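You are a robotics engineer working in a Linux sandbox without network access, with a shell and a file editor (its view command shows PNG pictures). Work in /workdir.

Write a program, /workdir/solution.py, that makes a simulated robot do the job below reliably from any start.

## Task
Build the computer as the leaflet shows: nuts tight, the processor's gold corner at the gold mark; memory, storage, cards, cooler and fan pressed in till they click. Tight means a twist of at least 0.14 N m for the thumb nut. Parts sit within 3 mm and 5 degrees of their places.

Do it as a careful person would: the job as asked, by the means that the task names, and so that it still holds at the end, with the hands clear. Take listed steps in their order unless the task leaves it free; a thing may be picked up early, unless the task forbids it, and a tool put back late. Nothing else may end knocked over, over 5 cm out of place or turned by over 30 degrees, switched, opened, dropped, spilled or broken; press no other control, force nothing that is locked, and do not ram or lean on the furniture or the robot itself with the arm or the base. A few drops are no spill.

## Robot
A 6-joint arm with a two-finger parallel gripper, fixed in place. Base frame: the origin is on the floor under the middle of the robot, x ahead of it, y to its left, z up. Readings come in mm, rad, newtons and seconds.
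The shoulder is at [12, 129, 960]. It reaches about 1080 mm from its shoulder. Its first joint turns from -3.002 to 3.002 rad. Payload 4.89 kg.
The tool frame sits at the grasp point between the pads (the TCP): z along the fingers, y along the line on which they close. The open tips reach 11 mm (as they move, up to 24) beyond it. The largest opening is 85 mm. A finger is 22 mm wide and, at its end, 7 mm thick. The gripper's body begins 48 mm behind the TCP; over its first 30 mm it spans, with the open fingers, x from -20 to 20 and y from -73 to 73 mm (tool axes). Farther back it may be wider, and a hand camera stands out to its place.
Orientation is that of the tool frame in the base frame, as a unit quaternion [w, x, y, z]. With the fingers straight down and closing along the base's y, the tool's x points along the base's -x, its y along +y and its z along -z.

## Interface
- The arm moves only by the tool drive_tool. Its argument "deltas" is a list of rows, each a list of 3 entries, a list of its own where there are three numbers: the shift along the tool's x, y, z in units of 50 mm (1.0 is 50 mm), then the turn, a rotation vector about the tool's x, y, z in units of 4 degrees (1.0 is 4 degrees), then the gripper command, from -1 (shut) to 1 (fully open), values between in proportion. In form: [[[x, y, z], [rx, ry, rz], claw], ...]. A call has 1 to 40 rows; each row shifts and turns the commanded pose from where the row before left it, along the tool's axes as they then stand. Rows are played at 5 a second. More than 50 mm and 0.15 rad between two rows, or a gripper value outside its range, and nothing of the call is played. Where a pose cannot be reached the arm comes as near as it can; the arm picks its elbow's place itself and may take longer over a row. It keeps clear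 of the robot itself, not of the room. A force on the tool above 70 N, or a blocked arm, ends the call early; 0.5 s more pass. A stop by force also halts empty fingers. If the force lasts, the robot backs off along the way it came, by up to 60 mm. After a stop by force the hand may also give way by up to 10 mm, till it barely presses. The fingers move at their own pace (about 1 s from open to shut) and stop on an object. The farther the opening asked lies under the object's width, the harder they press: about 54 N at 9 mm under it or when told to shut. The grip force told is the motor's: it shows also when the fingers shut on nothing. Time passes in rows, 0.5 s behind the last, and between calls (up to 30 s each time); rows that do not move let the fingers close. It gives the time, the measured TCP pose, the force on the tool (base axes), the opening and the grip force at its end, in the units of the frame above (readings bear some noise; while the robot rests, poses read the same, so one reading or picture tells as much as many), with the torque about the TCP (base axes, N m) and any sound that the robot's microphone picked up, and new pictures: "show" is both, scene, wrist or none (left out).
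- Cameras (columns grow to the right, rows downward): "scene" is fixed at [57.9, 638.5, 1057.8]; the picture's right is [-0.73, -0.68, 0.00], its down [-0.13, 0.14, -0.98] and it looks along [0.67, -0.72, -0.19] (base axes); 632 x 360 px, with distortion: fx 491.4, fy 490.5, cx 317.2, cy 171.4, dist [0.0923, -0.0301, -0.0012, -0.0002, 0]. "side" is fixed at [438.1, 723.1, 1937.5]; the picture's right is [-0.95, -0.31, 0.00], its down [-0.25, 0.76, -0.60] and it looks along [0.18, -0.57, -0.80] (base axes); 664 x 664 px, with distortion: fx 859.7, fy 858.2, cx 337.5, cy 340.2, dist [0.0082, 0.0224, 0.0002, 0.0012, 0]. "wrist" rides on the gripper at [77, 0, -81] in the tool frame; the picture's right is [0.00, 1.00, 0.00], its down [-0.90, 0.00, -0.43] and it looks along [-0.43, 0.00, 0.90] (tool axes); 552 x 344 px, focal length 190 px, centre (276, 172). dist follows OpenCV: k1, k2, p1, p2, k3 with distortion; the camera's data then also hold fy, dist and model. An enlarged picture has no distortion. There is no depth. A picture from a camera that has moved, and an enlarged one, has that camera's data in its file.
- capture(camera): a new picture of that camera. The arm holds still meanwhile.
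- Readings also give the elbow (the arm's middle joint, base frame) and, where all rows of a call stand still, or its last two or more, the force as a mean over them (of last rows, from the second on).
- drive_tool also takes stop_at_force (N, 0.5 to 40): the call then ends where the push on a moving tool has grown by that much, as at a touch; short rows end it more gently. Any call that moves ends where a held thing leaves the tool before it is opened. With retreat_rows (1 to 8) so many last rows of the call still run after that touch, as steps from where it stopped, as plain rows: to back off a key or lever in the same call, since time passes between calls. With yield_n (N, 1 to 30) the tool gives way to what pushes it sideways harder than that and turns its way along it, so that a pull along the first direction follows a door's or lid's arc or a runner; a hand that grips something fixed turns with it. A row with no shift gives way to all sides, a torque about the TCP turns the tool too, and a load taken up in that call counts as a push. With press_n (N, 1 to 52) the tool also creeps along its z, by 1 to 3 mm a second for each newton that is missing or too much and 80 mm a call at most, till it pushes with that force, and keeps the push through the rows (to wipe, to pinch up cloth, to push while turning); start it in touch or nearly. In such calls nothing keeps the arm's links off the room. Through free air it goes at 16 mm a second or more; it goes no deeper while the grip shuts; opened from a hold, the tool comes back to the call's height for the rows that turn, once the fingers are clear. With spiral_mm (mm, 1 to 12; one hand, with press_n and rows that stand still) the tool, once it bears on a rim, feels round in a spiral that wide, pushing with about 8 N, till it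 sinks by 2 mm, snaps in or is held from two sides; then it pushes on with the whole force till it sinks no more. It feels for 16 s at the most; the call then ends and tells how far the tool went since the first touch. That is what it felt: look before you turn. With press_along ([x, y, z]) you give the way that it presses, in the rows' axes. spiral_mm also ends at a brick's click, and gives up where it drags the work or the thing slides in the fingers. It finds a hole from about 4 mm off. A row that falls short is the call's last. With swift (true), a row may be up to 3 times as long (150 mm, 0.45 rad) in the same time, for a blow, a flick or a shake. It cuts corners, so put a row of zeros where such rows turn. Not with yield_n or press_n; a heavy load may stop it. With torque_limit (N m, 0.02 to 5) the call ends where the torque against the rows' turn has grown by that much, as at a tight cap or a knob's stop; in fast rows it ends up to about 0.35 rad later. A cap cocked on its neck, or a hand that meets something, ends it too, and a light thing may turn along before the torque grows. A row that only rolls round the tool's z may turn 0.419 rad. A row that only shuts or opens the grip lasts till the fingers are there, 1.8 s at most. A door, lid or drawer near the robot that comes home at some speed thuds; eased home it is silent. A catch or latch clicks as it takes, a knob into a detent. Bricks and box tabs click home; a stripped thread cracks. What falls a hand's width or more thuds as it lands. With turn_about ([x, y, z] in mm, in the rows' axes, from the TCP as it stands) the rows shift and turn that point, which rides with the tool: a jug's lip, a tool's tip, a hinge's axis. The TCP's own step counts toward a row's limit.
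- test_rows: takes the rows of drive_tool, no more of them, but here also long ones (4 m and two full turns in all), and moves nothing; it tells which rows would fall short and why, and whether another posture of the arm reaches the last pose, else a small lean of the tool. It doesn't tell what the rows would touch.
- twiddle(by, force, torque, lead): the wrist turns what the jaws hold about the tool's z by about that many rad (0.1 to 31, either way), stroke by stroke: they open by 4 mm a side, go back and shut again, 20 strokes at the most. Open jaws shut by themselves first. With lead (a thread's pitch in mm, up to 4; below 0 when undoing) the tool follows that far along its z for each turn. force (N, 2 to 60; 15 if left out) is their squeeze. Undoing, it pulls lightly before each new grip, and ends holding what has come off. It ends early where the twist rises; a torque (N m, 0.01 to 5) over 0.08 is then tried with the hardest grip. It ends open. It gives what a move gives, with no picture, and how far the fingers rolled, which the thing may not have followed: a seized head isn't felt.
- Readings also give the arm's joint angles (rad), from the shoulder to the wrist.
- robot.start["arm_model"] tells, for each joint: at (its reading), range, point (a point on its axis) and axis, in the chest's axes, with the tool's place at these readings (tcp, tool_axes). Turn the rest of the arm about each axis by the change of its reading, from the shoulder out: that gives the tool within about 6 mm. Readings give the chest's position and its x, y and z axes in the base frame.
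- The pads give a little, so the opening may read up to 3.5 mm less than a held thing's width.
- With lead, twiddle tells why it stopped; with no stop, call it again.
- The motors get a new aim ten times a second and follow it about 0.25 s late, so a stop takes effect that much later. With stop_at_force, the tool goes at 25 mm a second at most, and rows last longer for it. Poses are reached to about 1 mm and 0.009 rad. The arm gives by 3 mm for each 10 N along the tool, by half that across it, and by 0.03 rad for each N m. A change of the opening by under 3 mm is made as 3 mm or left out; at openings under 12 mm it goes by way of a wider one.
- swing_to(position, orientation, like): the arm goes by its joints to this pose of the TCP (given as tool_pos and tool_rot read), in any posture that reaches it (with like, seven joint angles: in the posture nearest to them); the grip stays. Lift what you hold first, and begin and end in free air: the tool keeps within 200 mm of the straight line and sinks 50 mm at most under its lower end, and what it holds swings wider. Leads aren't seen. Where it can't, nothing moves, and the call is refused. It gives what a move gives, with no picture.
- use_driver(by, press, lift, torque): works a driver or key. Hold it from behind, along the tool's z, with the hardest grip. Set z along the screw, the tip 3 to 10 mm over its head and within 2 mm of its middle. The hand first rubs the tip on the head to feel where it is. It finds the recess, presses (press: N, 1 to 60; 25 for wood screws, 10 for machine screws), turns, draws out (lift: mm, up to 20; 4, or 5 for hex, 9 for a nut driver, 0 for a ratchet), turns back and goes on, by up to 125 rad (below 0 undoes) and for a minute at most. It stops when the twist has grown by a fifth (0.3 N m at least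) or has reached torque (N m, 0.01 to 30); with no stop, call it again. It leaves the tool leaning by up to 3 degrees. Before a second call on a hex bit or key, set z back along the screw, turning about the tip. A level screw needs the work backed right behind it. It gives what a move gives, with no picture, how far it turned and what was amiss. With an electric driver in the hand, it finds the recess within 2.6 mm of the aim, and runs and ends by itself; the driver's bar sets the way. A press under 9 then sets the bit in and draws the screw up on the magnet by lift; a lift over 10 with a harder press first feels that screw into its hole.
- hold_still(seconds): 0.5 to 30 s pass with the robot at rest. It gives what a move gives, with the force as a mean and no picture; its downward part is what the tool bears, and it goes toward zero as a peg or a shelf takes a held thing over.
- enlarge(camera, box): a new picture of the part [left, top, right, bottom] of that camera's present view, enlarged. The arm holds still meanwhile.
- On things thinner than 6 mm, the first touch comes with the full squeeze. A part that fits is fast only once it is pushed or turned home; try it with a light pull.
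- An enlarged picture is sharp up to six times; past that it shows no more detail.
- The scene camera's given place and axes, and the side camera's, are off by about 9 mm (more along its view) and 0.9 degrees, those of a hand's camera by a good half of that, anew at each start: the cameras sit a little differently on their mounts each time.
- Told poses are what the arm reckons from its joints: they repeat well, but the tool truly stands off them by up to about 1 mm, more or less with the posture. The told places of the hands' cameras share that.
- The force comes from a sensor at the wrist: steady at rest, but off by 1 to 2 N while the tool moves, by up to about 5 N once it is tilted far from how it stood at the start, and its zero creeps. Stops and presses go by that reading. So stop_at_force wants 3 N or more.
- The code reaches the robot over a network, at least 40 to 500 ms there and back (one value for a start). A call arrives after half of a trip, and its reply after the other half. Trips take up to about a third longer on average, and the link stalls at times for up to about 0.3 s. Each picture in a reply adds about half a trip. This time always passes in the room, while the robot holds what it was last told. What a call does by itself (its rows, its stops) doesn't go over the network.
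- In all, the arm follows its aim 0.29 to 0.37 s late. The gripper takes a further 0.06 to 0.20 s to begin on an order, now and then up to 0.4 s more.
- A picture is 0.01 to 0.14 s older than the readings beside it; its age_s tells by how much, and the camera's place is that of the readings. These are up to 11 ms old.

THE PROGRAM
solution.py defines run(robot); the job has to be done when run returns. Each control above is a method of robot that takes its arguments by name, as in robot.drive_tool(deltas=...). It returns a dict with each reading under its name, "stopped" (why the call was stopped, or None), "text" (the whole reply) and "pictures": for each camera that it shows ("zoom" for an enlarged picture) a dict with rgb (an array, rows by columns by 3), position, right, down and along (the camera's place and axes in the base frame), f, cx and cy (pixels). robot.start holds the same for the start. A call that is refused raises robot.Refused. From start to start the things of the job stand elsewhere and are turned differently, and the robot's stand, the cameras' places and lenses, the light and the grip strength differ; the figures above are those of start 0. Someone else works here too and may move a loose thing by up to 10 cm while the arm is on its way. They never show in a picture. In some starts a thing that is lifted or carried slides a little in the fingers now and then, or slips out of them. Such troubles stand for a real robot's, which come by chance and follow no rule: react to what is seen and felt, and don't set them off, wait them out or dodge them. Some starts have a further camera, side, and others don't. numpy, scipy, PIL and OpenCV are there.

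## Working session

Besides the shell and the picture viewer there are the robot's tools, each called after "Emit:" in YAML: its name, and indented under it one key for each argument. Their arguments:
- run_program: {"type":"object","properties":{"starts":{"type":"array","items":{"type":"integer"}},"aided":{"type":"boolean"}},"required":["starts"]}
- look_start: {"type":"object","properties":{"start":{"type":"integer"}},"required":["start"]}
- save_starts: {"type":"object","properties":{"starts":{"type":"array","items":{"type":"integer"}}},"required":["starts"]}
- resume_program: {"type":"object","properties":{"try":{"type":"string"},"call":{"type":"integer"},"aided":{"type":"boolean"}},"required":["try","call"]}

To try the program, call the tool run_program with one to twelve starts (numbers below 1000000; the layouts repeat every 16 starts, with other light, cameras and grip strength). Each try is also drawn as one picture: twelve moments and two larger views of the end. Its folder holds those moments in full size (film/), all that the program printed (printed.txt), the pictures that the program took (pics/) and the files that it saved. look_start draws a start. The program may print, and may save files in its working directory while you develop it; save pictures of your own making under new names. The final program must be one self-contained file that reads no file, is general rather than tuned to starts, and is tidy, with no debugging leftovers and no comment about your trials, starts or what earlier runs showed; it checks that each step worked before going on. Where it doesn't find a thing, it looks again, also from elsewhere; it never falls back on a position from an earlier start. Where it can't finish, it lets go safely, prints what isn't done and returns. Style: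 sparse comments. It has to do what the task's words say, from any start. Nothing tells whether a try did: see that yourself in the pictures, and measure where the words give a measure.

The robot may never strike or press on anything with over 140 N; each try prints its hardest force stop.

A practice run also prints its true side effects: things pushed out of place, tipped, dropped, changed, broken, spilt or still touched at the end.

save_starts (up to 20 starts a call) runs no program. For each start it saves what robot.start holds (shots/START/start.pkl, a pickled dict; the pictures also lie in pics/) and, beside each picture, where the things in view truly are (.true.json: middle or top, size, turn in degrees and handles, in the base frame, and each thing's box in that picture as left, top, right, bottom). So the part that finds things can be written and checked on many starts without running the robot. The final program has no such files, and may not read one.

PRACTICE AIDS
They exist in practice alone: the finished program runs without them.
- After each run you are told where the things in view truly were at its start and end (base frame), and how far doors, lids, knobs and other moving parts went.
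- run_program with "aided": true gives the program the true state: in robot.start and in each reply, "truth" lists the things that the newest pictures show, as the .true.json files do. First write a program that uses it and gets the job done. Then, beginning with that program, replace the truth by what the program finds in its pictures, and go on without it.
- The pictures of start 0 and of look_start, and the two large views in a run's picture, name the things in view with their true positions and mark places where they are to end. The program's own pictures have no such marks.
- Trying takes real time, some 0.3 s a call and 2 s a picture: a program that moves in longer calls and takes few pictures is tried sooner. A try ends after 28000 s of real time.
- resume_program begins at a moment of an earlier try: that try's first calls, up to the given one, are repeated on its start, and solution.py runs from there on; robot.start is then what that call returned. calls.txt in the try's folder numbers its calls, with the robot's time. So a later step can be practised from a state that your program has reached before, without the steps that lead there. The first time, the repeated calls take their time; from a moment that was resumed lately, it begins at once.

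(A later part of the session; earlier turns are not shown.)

```bash
cd /workdir; ls -R runs/002_start0 | head -50; cat runs/002_start0/calls.txt; head -30 runs/002_start0/printed.txt
```

```text
runs/002_start0:
calls.txt
film
film.png
pics
printed.txt
solution.py

runs/002_start0/film:
00_0s.png
01_0s.png
02_0s.png
03_5s.png
04_5s.png
05_5s.png
06_5s.png
07_5s.png
08_5s.png
09_6s.png
10_6s.png
11_6s.png

runs/002_start0/pics:
000_scene.json
000_scene.png
000_side.json
000_side.png
000_wrist.json
000_wrist.png
004_wrist.json
004_wrist.png
005_zoom.json
005_zoom.png
006_zoom.json
006_zoom.png
007_zoom.json
007_zoom.png
008_zoom.json
008_zoom.png
009_zoom.json
009_zoom.png
1 2.9 s drive_tool
2 5.0 s drive_tool
3 5.1 s capture
4 5.2 s enlarge
5 5.3 s enlarge
6 5.5 s enlarge
7 5.5 s enlarge
8 5.7 s enlarge
['Refused', 'start']
[ 600. -100. 1080.] time: 2.9
tool_pos: [599.6, -100.7, 1079.7]
tool_rot: [0.0, 0.0, 1.0, 0.002]
ft_force: [0.4, 0.2, 0.1]
wrist_torque: [-0.03, 0.05, -0.01]
width: 85.3
grip_force: 0.1
joint angles: [-0.433, 0.106, 0.0, 1.62, 1.724, 1.567, -0.433]
elbow: [103.8, -13.0, 1383.1]
joints allow a turn about the tool's z of: [3.491, -2.618]
chest position: [0.0, -0.1, 959.9]
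chest axes: [[1.0, -0.0001, -0.0001], [0.0001, 1.0, 0.0], [0.0001, 0.0, 1.0]]
[ 860. -100. 1100.] time: 5.0
tool_pos: [859.7, -99.3, 1100.2]
tool_rot: [0.298, 0.002, 0.954, -0.001]
ft_force: [0.7, 0.1, -0.6]
wrist_torque: [-0.02, 0.01, -0.06]
width: 85.3
grip_force: 0.0
joint angles: [-0.351, 0.468, 0.0, 1.347, 2.393, 1.375, -0.288]
elbow: [241.9, -59.1, 1339.2]
joints allow a turn about the tool's z of: [3.316, -2.618]
chest position: [0.0, 0.0, 959.9]
chest axes: [[1.0, 0.0, -0.0001], [0.0, 1.0, 0.0], [0.0001, 0.0, 1.0]]
0.7588059902191162 taken
0.3580348491668701 1.97 times; it has an f, cx and cy of its own {'position': array([ 749.7,  -99.5, 1123.5]), 'right': array([3.3e-03, 1.0e+00, 4.0e-04]), 'down': array([ 0.4949, -0.002 ,  0.869 ]), 'along': array([ 0.869 , -0.0026, -0.4949]), 'f': 373.9, 'cx': 276.0, 'cy': 259.5, 'age_s': 0.035, 'rgb': (344, 552, 3)}
0.35892176628112793 3.44 times; it has an f, cx and cy of its own {'position': array([ 749.6,  -99.5, 1123.4]), 'right': array([3.3e-03, 1.0e+00, 5.0e-04]), 'down': array([ 0.4944, -0.002 ,  0.8693]), 'along': array([ 0.8693, -0.0026, -0.4944]), 'f': 654.4, 'cx': 448.0, 'cy': 385.3, 'age_s': 0.045, 'rgb': (344, 552, 3)}
0.3334040641784668 3.44 times; it has an f, cx and cy of its own {'position': array([ 749.8,  -99.6, 1123.1]), 'right': array([3.3e-03, 1.0e+00, 1.0e-04]), 'down': array([ 0.494 , -0.0017,  0.8695]), 'along': array([ 0.8695, -0.0029, -0.494 ]), 'f': 654.4, 'cx': 104.0, 'cy': 385.3, 'age_s': 0.022, 'rgb': (344, 552, 3)}
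0.3430159091949463 3.44 times; it has an f, cx and cy of its own {'position': array([ 749.8,  -99.6, 1123.1]), 'right': array([3.3e-03, 1.0e+00, 2.0e-04]), 'down': array([ 0.4939, -0.0017,  0.8696]), 'along': array([ 0.8696, -0.0028, -0.4939]), 'f': 654.4, 'cx': 448.0, 'cy': 110.1, 'age_s': 0.022, 'rgb': (344, 552, 3)}
```

View /workdir/runs/002_start0/film.png

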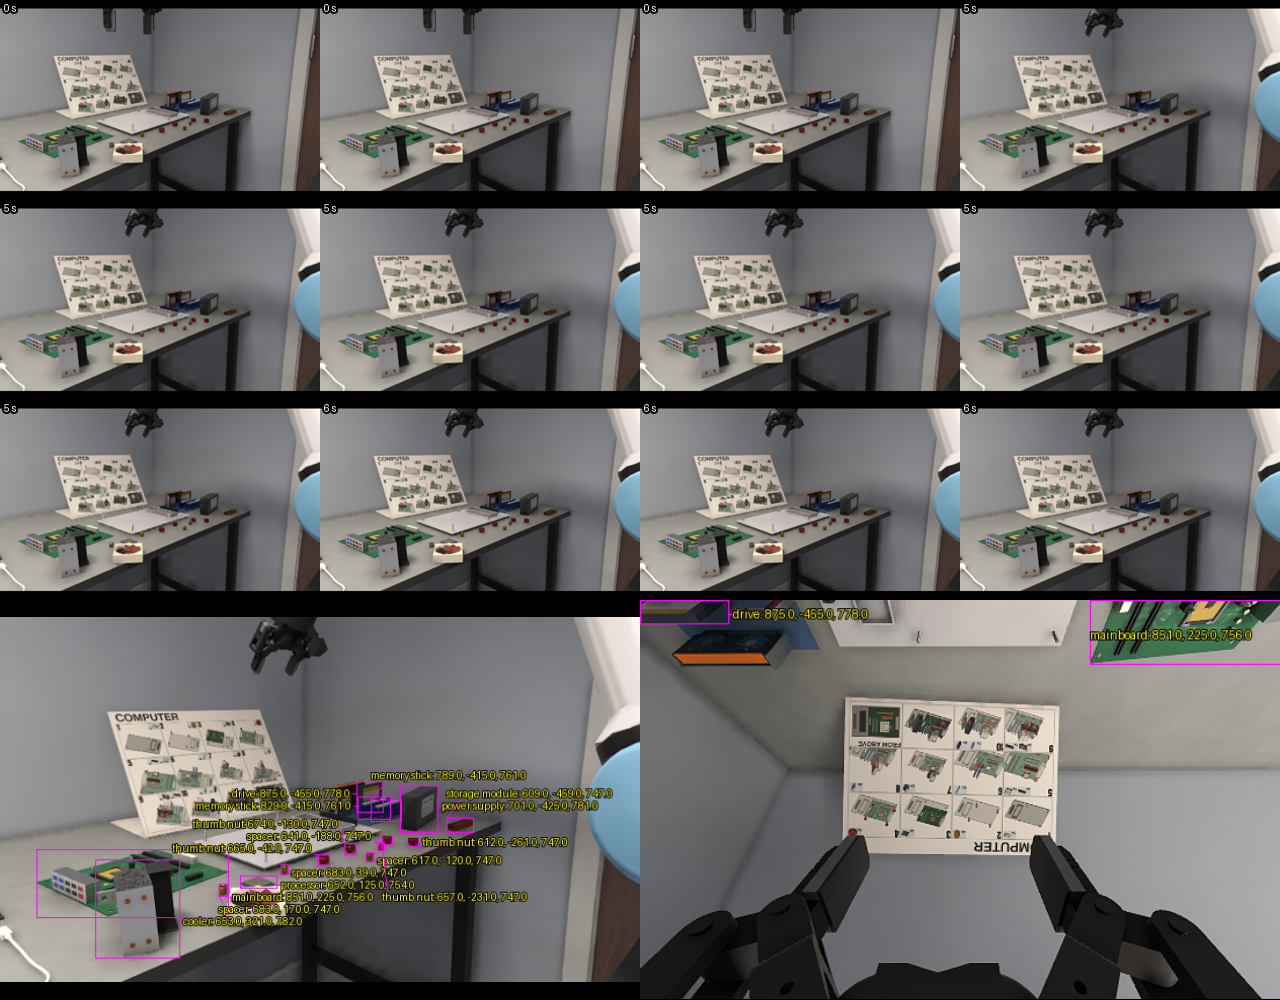

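```bash
cd /workdir; cat > /workdir/exp_head.py <<'EOF'
import numpy as np, pickle, time, cv2
from scipy.spatial.transform import Rotation as Rot
from PIL import Image

def q2R(q): return Rot.from_quat([q[1],q[2],q[3],q[0]]).as_matrix()
def R2q(R):
    q=Rot.from_matrix(R).as_quat(); return [float(q[3]),float(q[0]),float(q[1]),float(q[2])]
def down(yaw,pitch=0):
    return Rot.from_euler('z',yaw,degrees=True).as_matrix()@Rot.from_euler('y',pitch,degrees=True).as_matrix()@np.diag([-1.,1,-1])
class A:
    def __init__(s,robot):
        s.robot=robot; s.p=np.array(robot.start['tool_pos']); s.R=q2R(robot.start['tool_rot']); s.g=1
    def go(s,p,R=None,g=None,**kw):
        p=np.array(p,float); R=s.R if R is None else R
        if g is not None: s.g=g
        rv=Rot.from_matrix(s.R.T@R).as_rotvec()
        n=int(max(np.linalg.norm(p-s.p)/40,np.linalg.norm(rv)/0.12,1))+1
        rows=[];Rc=s.R
        for i in range(n):
            rows.append([(Rc.T@(p-s.p)/n/50).tolist(),(np.degrees(rv)/n/4).tolist(),s.g])
            Rc=Rc@Rot.from_rotvec(rv/n).as_matrix()
        r=s.robot.drive_tool(deltas=rows,**kw)
        s.p=np.array(r['tool_pos']);s.R=q2R(r['tool_rot'])
        print('go',np.round(p,1),'->',r['tool_pos'],r['stopped'],r['joint angles'],r['ft_force'],r['width'])
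        return r
    def mosaic(s,name,l,t,nx,ny,z=6):
        w,h=552/z,344/z
        W=np.zeros((344*ny,552*nx,3),np.uint8); first=None
        for j in range(ny):
            for i in range(nx):
                p=s.robot.enlarge(camera='wrist',box=[l+i*w,t+j*h,l+(i+1)*w,t+(j+1)*h])['pictures']['zoom']
                if first is None: first=dict(p)
                ox=int(round(first['cx']-p['cx']));oy=int(round(first['cy']-p['cy']))
                hh=min(344,W.shape[0]-oy);ww=min(552,W.shape[1]-ox)
                W[oy:oy+hh,ox:ox+ww]=p['rgb'][:hh,:ww]
        first['rgb']=W; first['p']=s.p; first['R']=s.R
        print(name,{k:v for k,v in first.items() if k!='rgb'})
        Image.fromarray(W).save(name+'.png'); pickle.dump(first,open(name+'.pkl','wb'))
    def campose(s,target,dist,yaw,pitch):
        R=down(yaw,pitch); al=R@np.array([-0.43,0,0.9029])
        return np.array(target)-al*dist-R@np.array([77,0,-81.]),R
EOF
cat exp_head.py > solution.py; cat >> solution.py <<'EOF'
def run(robot):
    a=A(robot)
    a.go([600,-100,1080],down(0))
    a.go([930,-90,1030],down(0,-35))
    robot.capture(camera='wrist')
    a.mosaic('leaf',92,30,4,4)
    a.go([800,-100,1050],down(0,0))
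    for name,tg,d in (('board',[851,225,750],330),('tray',[830,-130,750],400),('rack',[830,-430,760],330),('cool',[640,260,760],330),('psu',[660,-400,760],330)):
        a.go(*a.campose(tg,d,0,25.5))
        robot.capture(camera='wrist')
        a.mosaic(name,184,57,2,3)
EOF
```

```text
(no output)
```

Emit:
run_program:
  starts: [0]
  aided: true

```text
start 0: the program ran to its end; ended at 32 s after 60 calls; force stops 0; side effects: none; picture: runs/003_start0/film.png
truly, at the start (base frame, mm): mainboard middle [851.0, 225.0, 756.0], turned -84.0 degrees; spacer middle [683.0, 170.0, 747.0], turned 102.0 degrees; spacer middle [683.0, 39.0, 747.0], turned -178.0 degrees; spacer middle [617.0, -120.0, 747.0], turned -132.0 degrees; spacer middle [641.0, -188.0, 747.0], turned 131.0 degrees; processor middle [652.0, 125.0, 754.0], turned -90.0 degrees; power supply middle [701.0, -425.0, 781.0], turned 13.0 degrees; drive middle [875.0, -455.0, 778.0], turned 0.0 degrees; thumb nut middle [665.0, -42.0, 747.0], turned -45.0 degrees; thumb nut middle [674.0, -130.0, 747.0], turned 15.0 degrees; thumb nut middle [657.0, -231.0, 747.0], turned -87.0 degrees; thumb nut middle [612.0, -261.0, 747.0], turned -29.0 degrees; storage module middle [609.0, -459.0, 747.0], turned -92.0 degrees; memory stick middle [789.0, -415.0, 761.0], turned 0.0 degrees; memory stick middle [829.0, -415.0, 761.0], turned 0.0 degrees; cooler middle [653.0, 321.0, 782.0], turned -112.0 degrees
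truly, at the end (base frame, mm): mainboard middle [851.0, 225.0, 756.0], turned -84.0 degrees; spacer middle [683.0, 170.0, 747.0], turned 102.0 degrees; spacer middle [683.0, 39.0, 747.0], turned -178.0 degrees; spacer middle [617.0, -120.0, 747.0], turned -132.0 degrees; spacer middle [641.0, -188.0, 747.0], turned 131.0 degrees; processor middle [652.0, 125.0, 754.0], turned -90.0 degrees; power supply middle [701.0, -425.0, 781.0], turned 13.0 degrees; drive middle [875.0, -455.0, 778.0], turned 0.0 degrees; thumb nut middle [665.0, -42.0, 747.0], turned -45.0 degrees; thumb nut middle [674.0, -130.0, 747.0], turned 15.0 degrees; thumb nut middle [657.0, -231.0, 747.0], turned -87.0 degrees; thumb nut middle [612.0, -261.0, 747.0], turned -29.0 degrees; storage module middle [609.0, -459.0, 747.0], turned -92.0 degrees; memory stick middle [789.0, -415.0, 761.0], turned 0.0 degrees; memory stick middle [829.0, -415.0, 761.0], turned 0.0 degrees; cooler middle [653.0, 321.0, 782.0], turned -112.0 degrees
,  103.1, 1001.2]), 'R': array([[-0.96249207, -0.00143277, -0.27130603],
       [-0.00252784,  0.99999001,  0.00368685],
       [ 0.27129804,  0.00423438, -0.96248607]])}
go [ 864.9 -130.  1043.8] -> [852.8, 83.1, 1004.1] None [-0.061, 1.138, 0.0, 0.105, 0.963, 1.583, -0.058] [-0.2, 0.6, 0.3] 85.3
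tray {'position': array([ 800.8,   82.4, 1104.1]), 'right': array([0.001 , 1.    , 0.0041]), 'down': array([ 0.9866, -0.0016,  0.1632]), 'along': array([ 0.1632,  0.0039, -0.9866]), 'f': 1141.3, 'cx': 552.0, 'cy': 690.1, 'age_s': 0.048, 'p': array([ 852.8,   83.1, 1004.1]), 'R': array([[-9.60788589e-01,  8.40244511e-04, -2.77280689e-01],
       [-8.40244511e-04,  9.99981995e-01,  5.94172904e-03],
       [ 2.77280689e-01,  5.94172904e-03, -9.60770584e-01]])}
go [ 864.8 -430.   983.8] -> [852.6, -4.7, 1000.1] None [-0.161, 1.166, 0.0, 0.058, 0.923, 1.618, -0.154] [-0.2, 0.2, 0.8] 85.3
rack {'position': array([ 803.3,   -5.2, 1101.1]), 'right': array([9.0e-04, 1.0e+00, 1.9e-03]), 'down': array([ 0.9903, -0.0012,  0.1389]), 'along': array([ 0.1389,  0.0017, -0.9903]), 'f': 1141.3, 'cx': 552.0, 'cy': 690.1, 'age_s': 0.032, 'p': array([ 852.6,   -4.7, 1000.1]), 'R': array([[-9.54440052e-01,  3.01721511e-04, -2.98402574e-01],
       [-3.01721511e-04,  9.99998002e-01,  1.97617599e-03],
       [ 2.98402574e-01,  1.97617599e-03, -9.54438054e-01]])}
go [674.8 260.  983.8] -> [675.4, 258.9, 984.3] None [0.168, 0.695, 0.0, 0.981, 1.237, 1.496, 0.15] [0.2, 0.1, 0.8] 85.3
cool {'position': array([ 640.5,  258.3, 1091.4]), 'right': array([-4.0e-04,  1.0e+00,  4.5e-03]), 'down': array([ 1.e+00,  4.e-04, -5.e-04]), 'along': array([-6.0e-04,  4.5e-03, -1.0e+00]), 'f': 1141.3, 'cx': 552.0, 'cy': 690.1, 'age_s': 0.038, 'p': array([675.4, 258.9, 984.3]), 'R': array([[-9.02266201e-01,  8.84468768e-04, -4.31178525e-01],
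       [-8.84468768e-04,  9.99991996e-01,  3.90206810e-03],
       [ 4.31178525e-01,  3.90206810e-03, -9.02258197e-01]])}
go [ 694.8 -400.   983.8] -> [694.4, -399.4, 986.4] None [-0.656, 0.944, 0.0, 0.548, 1.131, 1.838, -0.604] [0.1, -0.1, 1.1] 85.3
psu {'position': array([ 659.6, -399.4, 1093.4]), 'right': array([ 0.0011,  1.    , -0.0025]), 'down': array([ 1.    , -0.0011, -0.0011]), 'along': array([-0.0011, -0.0025, -1.    ]), 'f': 1141.3, 'cx': 552.0, 'cy': 690.1, 'age_s': 0.033, 'p': array([ 694.4, -399.4,  986.4]), 'R': array([[-0.902264  ,  0.0015088 , -0.43118139],
       [ 0.00239327,  0.999996  , -0.0015088 ],
       [ 0.43117739, -0.00239327, -0.902264  ]])}
```

```bash
cd /workdir; grep ^go runs/003_start0/printed.txt; ls runs/003_start0; python3 -c "
from PIL import Image
im=Image.open('runs/003_start0/leaf.png').rotate(180); im.save('/tmp/leaf.png'); print(im.size)"
```

```text
go [ 600. -100. 1080.] -> [600.3, -100.5, 1080.0] None [-0.431, 0.108, 0.0, 1.618, 1.724, 1.569, -0.431] [-0.1, 1.0, 0.4] 85.3
go [ 930.  -90. 1030.] -> [929.5, -89.5, 1030.7] None [-0.304, 0.679, 0.0, 1.194, 2.459, 1.403, -0.251] [1.0, 0.3, -0.3] 85.3
go [ 800. -100. 1050.] -> [798.9, -100.4, 1049.5] None [-0.316, 0.6, 0.0, 1.021, 1.63, 1.567, -0.325] [0.3, 0.5, 0.2] 85.3
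go [885.8 225.  973.8] -> [854.1, 103.1, 1001.2] None [-0.037, 1.18, 0.0, 0.026, 0.932, 1.578, -0.037] [-0.3, 0.0, 0.6] 85.3
go [ 864.9 -130.  1043.8] -> [852.8, 83.1, 1004.1] None [-0.061, 1.138, 0.0, 0.105, 0.963, 1.583, -0.058] [-0.2, 0.6, 0.3] 85.3
go [ 864.8 -430.   983.8] -> [852.6, -4.7, 1000.1] None [-0.161, 1.166, 0.0, 0.058, 0.923, 1.618, -0.154] [-0.2, 0.2, 0.8] 85.3
go [674.8 260.  983.8] -> [675.4, 258.9, 984.3] None [0.168, 0.695, 0.0, 0.981, 1.237, 1.496, 0.15] [0.2, 0.1, 0.8] 85.3
go [ 694.8 -400.   983.8] -> [694.4, -399.4, 986.4] None [-0.656, 0.944, 0.0, 0.548, 1.131, 1.838, -0.604] [0.1, -0.1, 1.1] 85.3
board.pkl
board.png
calls.txt
cool.pkl
cool.png
film
film.png
leaf.pkl
leaf.png
pics
printed.txt
psu.pkl
psu.png
rack.pkl
rack.png
solution.py
tray.pkl
tray.png
(2208, 1376)
```

View /tmp/leaf.png

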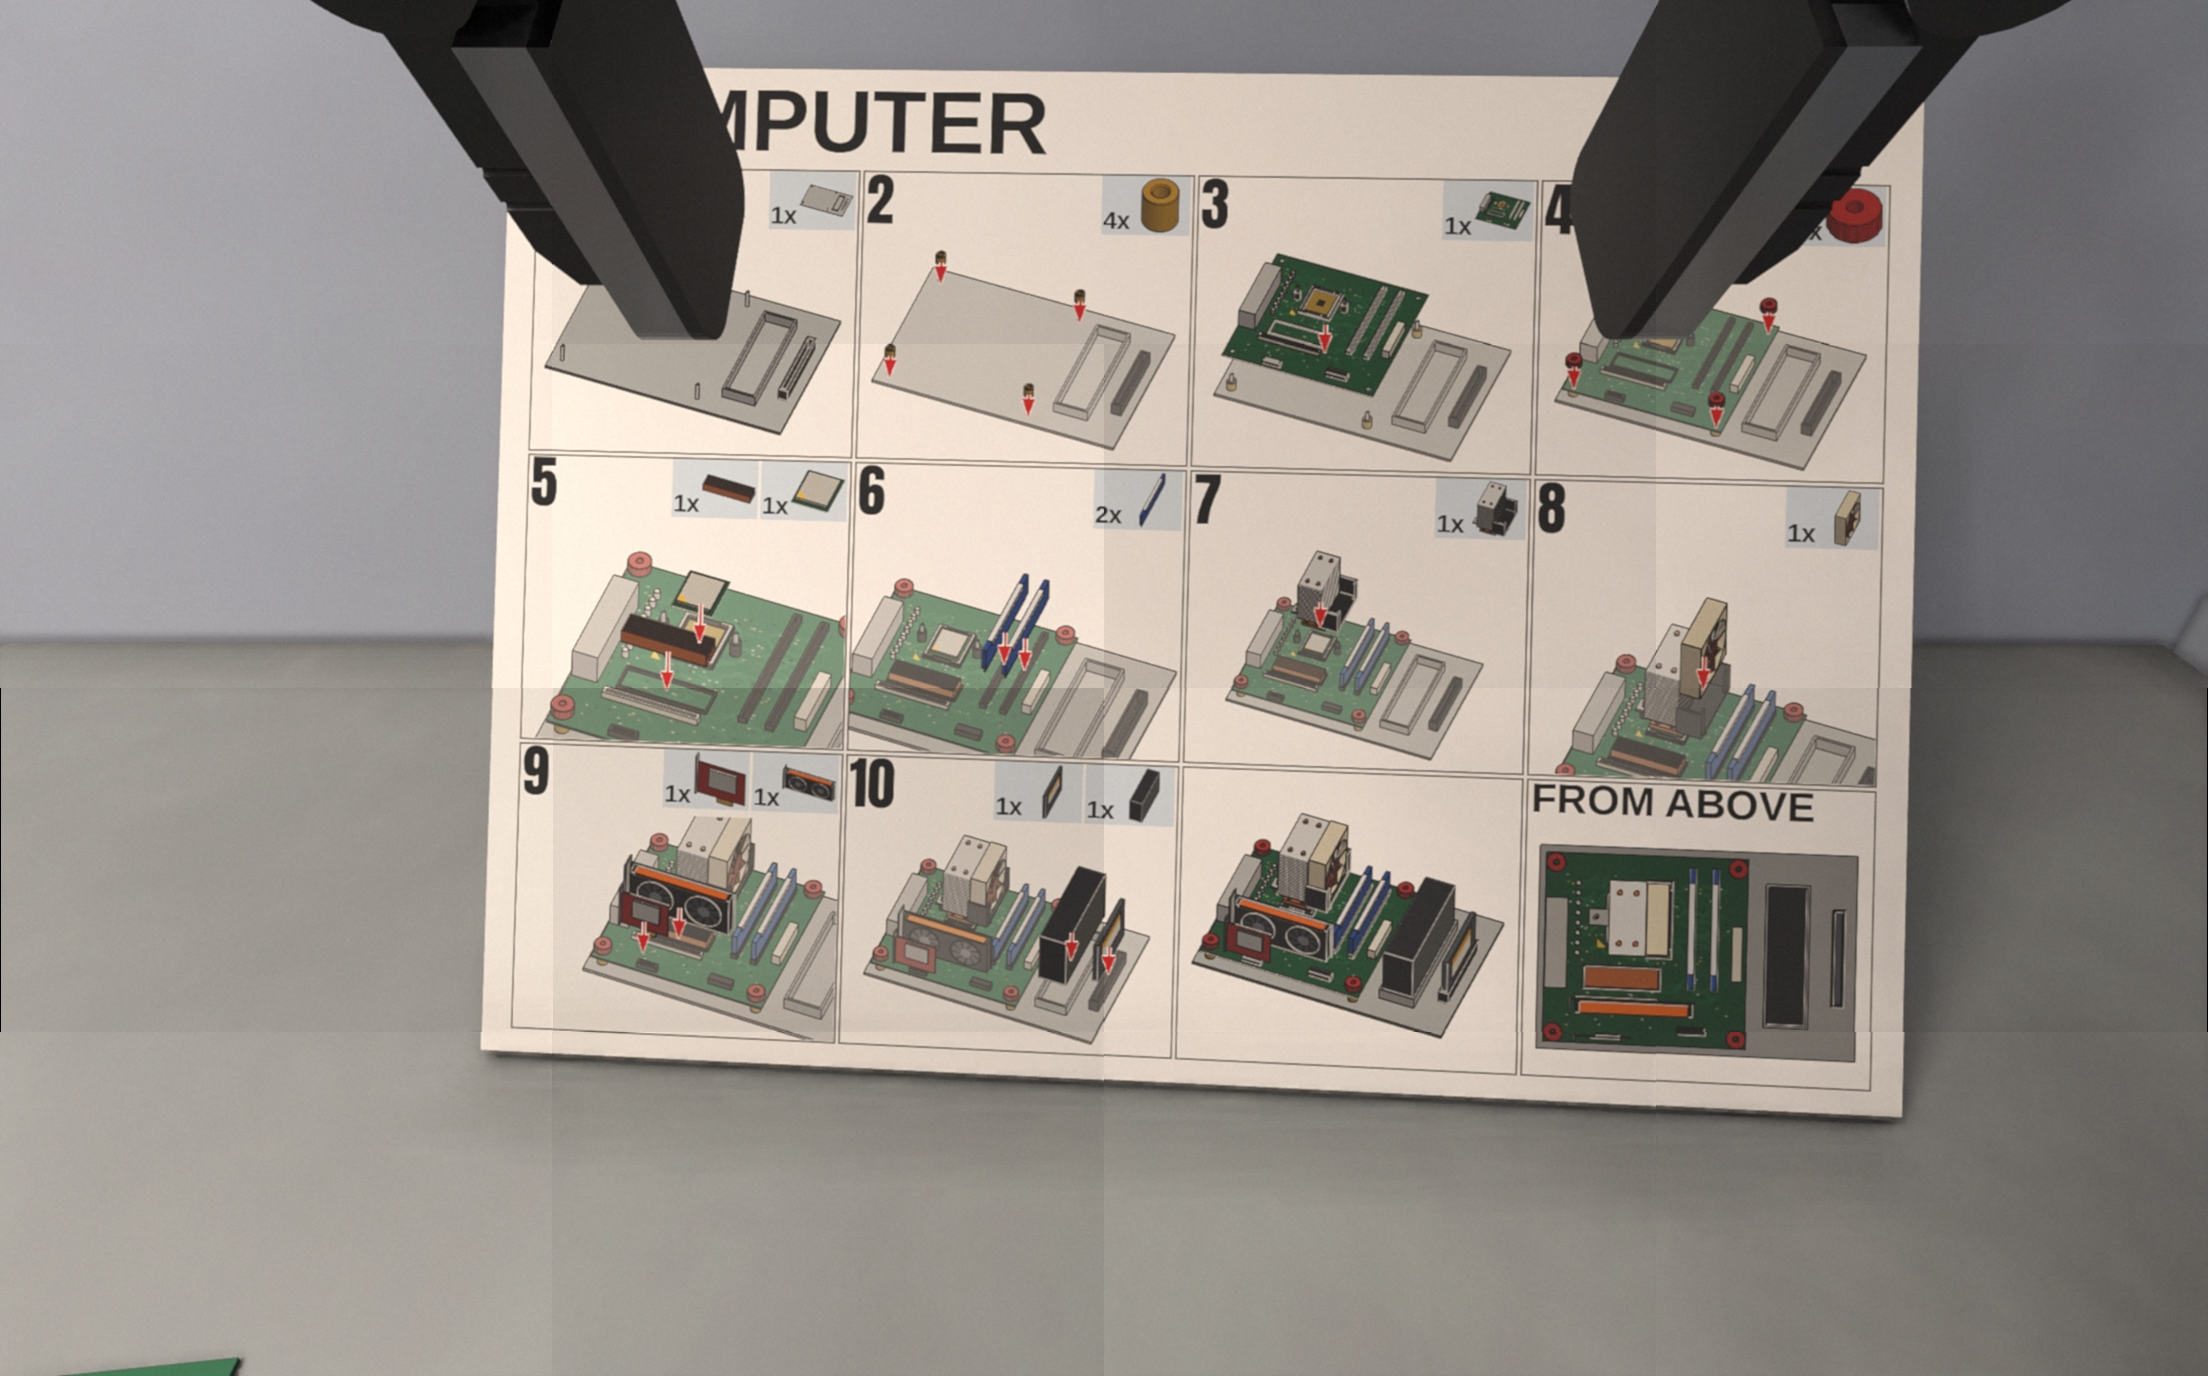

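View /workdir/runs/003_start0/cool.png

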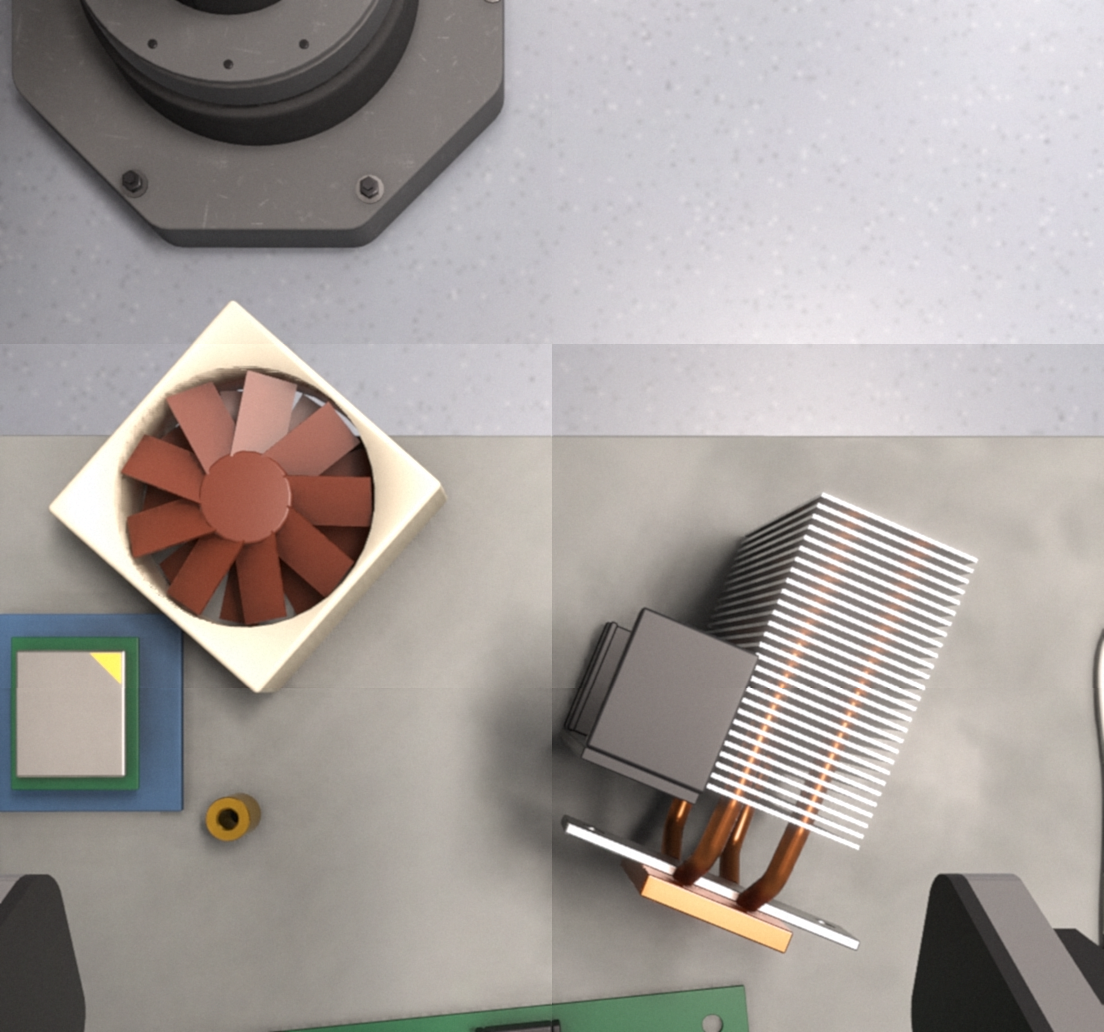

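View /workdir/runs/003_start0/psu.png

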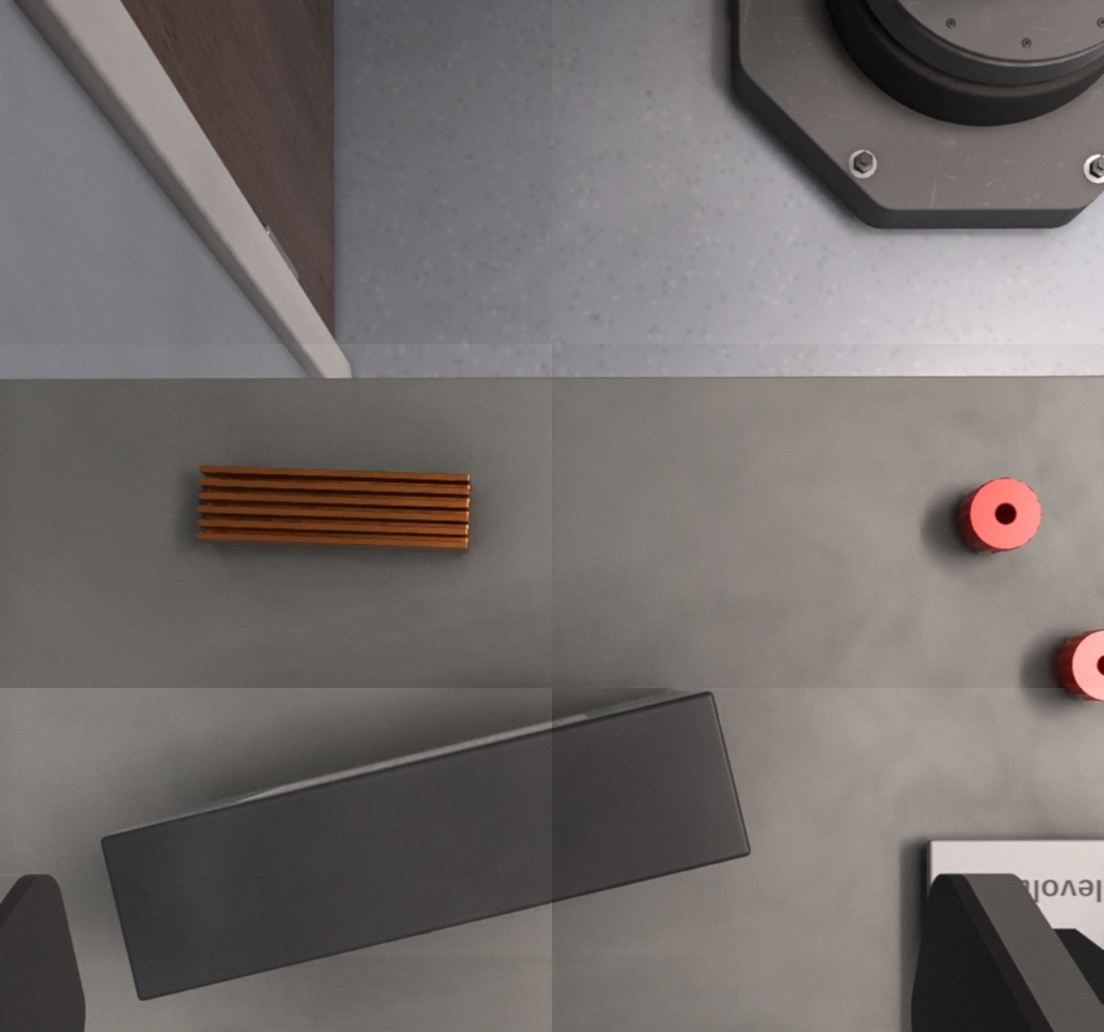

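```bash
cd /workdir; python3 -c "
from PIL import Image
im=Image.open('/tmp/leaf.png').crop((500,740,1900,1110)); 
a=im.crop((0,0,700,370)).resize((1750,925),Image.LANCZOS); b=im.crop((680,0,1380,370)).resize((1750,925),Image.LANCZOS)
W=Image.new('RGB',(1750,1850)); W.paste(a,(0,0)); W.paste(b,(0,925)); W.save('/tmp/l2.png')"
```

```text
(no output)
```

View /tmp/l2.png

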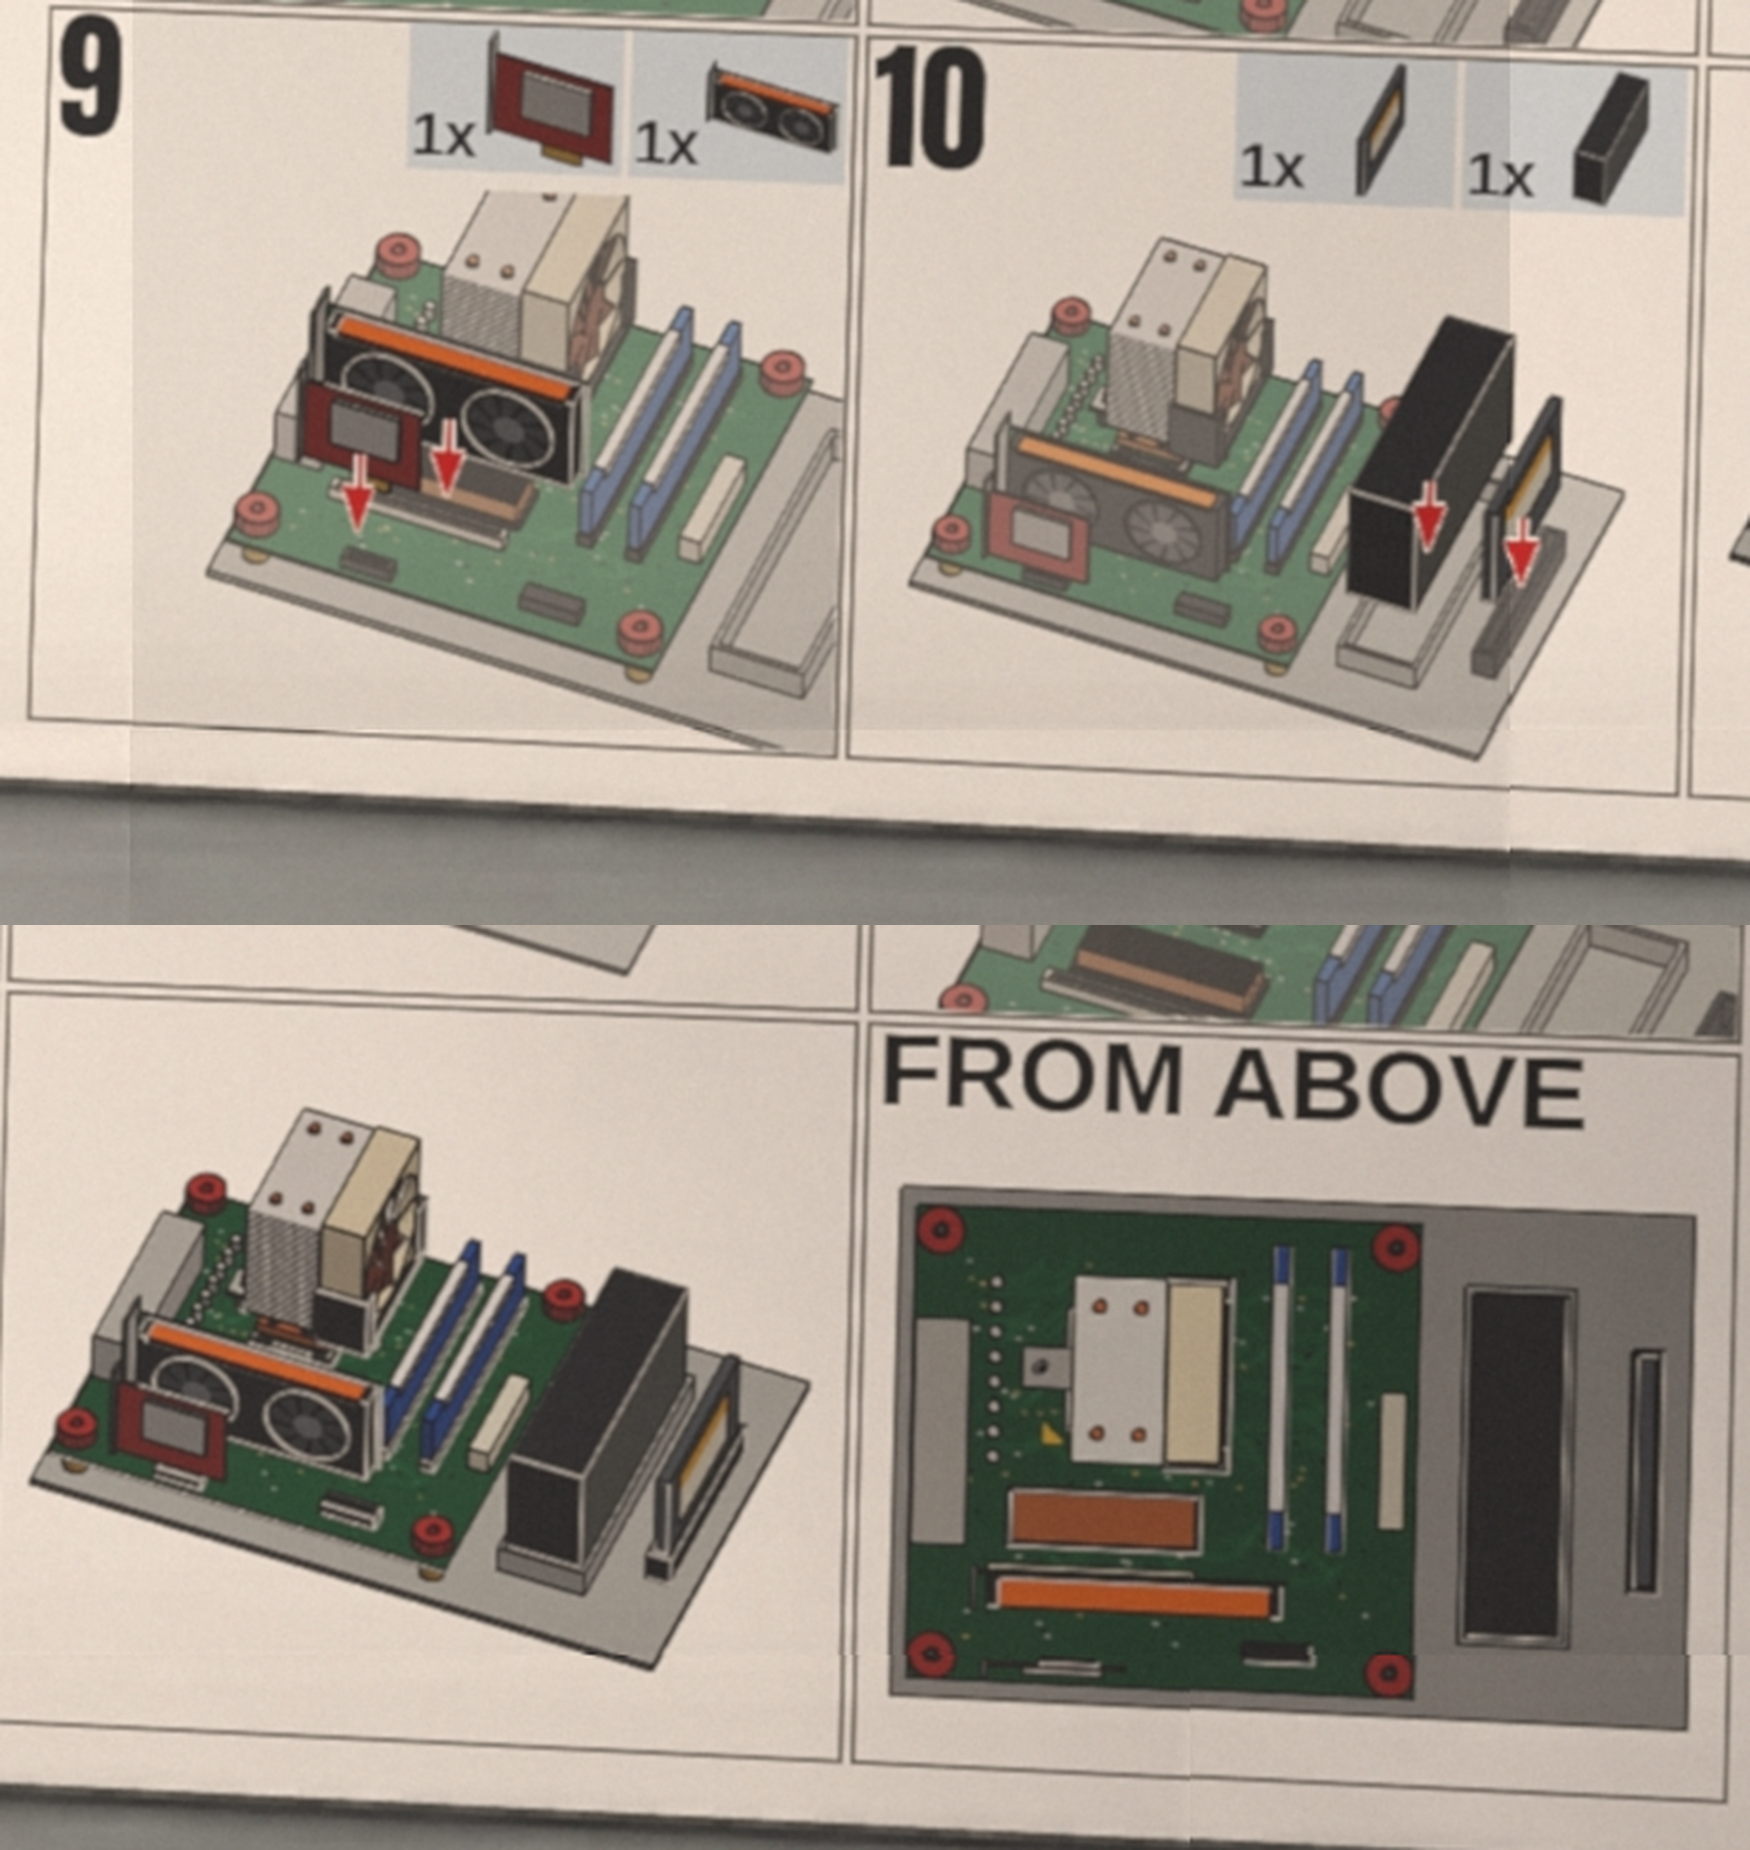

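```bash
cd /workdir; cat > util.py <<'EOF'
import numpy as np, pickle, cv2, json
from PIL import Image, ImageDraw
def ray(p,u,v):
    if 'dist' in p:
        K=np.array([[p['f'],0,p['cx']],[0,p.get('fy',p['f']),p['cy']],[0,0,1]])
        x,y=cv2.undistortPoints(np.array([[[u,v]]],float),K,np.array(p['dist'],float)).ravel()
    else: x,y=(u-p['cx'])/p['f'],(v-p['cy'])/p['f']
    return x*np.array(p['right'])+y*np.array(p['down'])+np.array(p['along'])
def bp(p,u,v,z):
    d=ray(p,u,v); o=np.array(p['position']); return o+d*(z-o[2])/d[2]
def proj(p,P):
    P=np.asarray(P,float)-np.array(p['position'])
    x,y,z=P@np.array(p['right']),P@np.array(p['down']),P@np.array(p['along'])
    x,y=x/z,y/z
    if 'dist' in p:
        k1,k2,p1,p2,k3=p['dist']; r2=x*x+y*y; s=1+k1*r2+k2*r2*r2
        x,y=x*s+2*p1*x*y+p2*(r2+2*x*x),y*s+p1*(r2+2*y*y)+2*p2*x*y
    return np.stack([x*p['f']+p['cx'],y*p.get('fy',p['f'])+p['cy']],-1)
def ortho(p,x0,x1,y0,y1,z,s):
    xs=np.arange(x1,x0,-1/s); ys=np.arange(y1,y0,-1/s)
    X,Y=np.meshgrid(xs,ys,indexing='ij')
    uv=proj(p,np.stack([X,Y,np.full_like(X,z)],-1)).astype(np.float32)
    return cv2.remap(p['rgb'],uv[...,0],uv[...,1],cv2.INTER_CUBIC)
def grid(im,x1,y1,s,step=50):
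    im=Image.fromarray(im); d=ImageDraw.Draw(im)
    for x in range(int(x1//step*step),int(x1-im.size[1]/s),-step):
        d.line([0,(x1-x)*s,12,(x1-x)*s],fill='yellow'); d.text((14,(x1-x)*s-5),str(x),fill='yellow')
        for y in range(int(y1//step*step),int(y1-im.size[0]/s),-step):
            d.ellipse([(y1-y)*s-1,(x1-x)*s-1,(y1-y)*s+1,(x1-x)*s+1],fill='cyan')
    for y in range(int(y1//step*step),int(y1-im.size[0]/s),-step):
        d.line([(y1-y)*s,0,(y1-y)*s,12],fill='yellow'); d.text(((y1-y)*s-10,14),str(y),fill='yellow')
    return im
EOF
python3 -c "
from util import *
s=pickle.load(open('shots/0/start.pkl','rb'))
grid(ortho(s['pictures']['side'],500,1200,-700,500,742,1.2),1200,500,1.2).save('/tmp/o.png')
"
```

```text
(no output)
```

View /tmp/o.png

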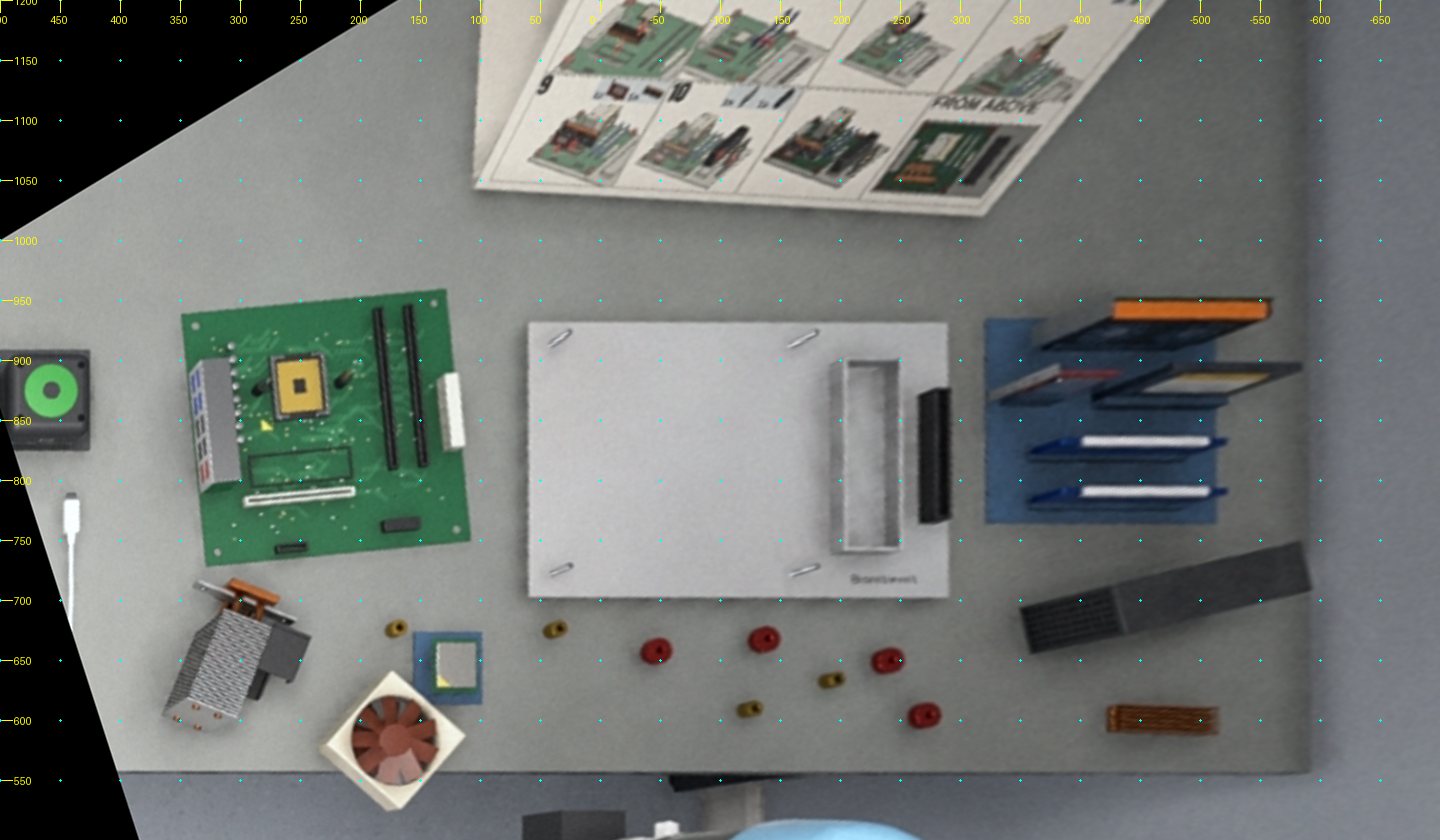

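```bash
cd /workdir; cat exp_head.py > solution.py; cat >> solution.py <<'EOF'
def run(robot):
    a=A(robot)
    a.go([600,-100,1000],down(0))
    views=[('rackA',[755,-365,770],300,-30,0),('rackB',[755,-365,770],300,-90,-15),('rackC',[755,-365,770],300,-150,10),('rackD',[755,-365,770],260,0,25.5),
      ('trayA',[725,-180,750],260,0,25.5),('trayB',[725,-180,750],260,-60,-10),('trayC',[725,0,750],300,0,25.5),
      ('boardA',[760,324,745],300,0,25.5),('boardB',[760,324,745],260,10,-15),('boardC',[760,324,745],260,100,-15),
      ('coolA',[564,369,780],260,0,25.5),('coolB',[564,369,780],260,100,-15),('coolC',[564,369,780],260,20,-15),('fanA',[560,220,770],240,-45,-15),('fanB',[560,220,770],240,130,-15)]
    for name,tg,d,yaw,pit in views:
        p,R=a.campose(tg,d,yaw,pit)
        a.go((a.p+p)/2+[-30,0,40],Rot.from_matrix([a.R,R]).mean().as_matrix())
        a.go(p,R); a.go(p,R)
        a.mosaic(name,166,69,2,3,5)
    a.go([560,0,950],down(45))
    a.go([590,-50,850],down(0),g=-1)
    r=a.go([590,-50,700],stop_at_force=4); print(r['text'])
    a.go(a.p+[0,0,3])
    r=a.go(a.p+[30,0,0],stop_at_force=20); print(r['text'])
    a.go(a.p+[-10,0,0]);a.go(a.p+[0,0,120])
    robot.capture(camera='side')
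    a.go([640,-290,860],down(-90))
    r=a.go([640,-290,700],stop_at_force=4); print(r['text'])
    a.go(a.p+[0,0,2])
    r=a.go(a.p+[45,0,0],stop_at_force=20); print(r['text'])
    a.go(a.p+[-10,0,0]);a.go(a.p+[0,0,120])
    robot.capture(camera='side')
EOF
```

```text
(no output)
```

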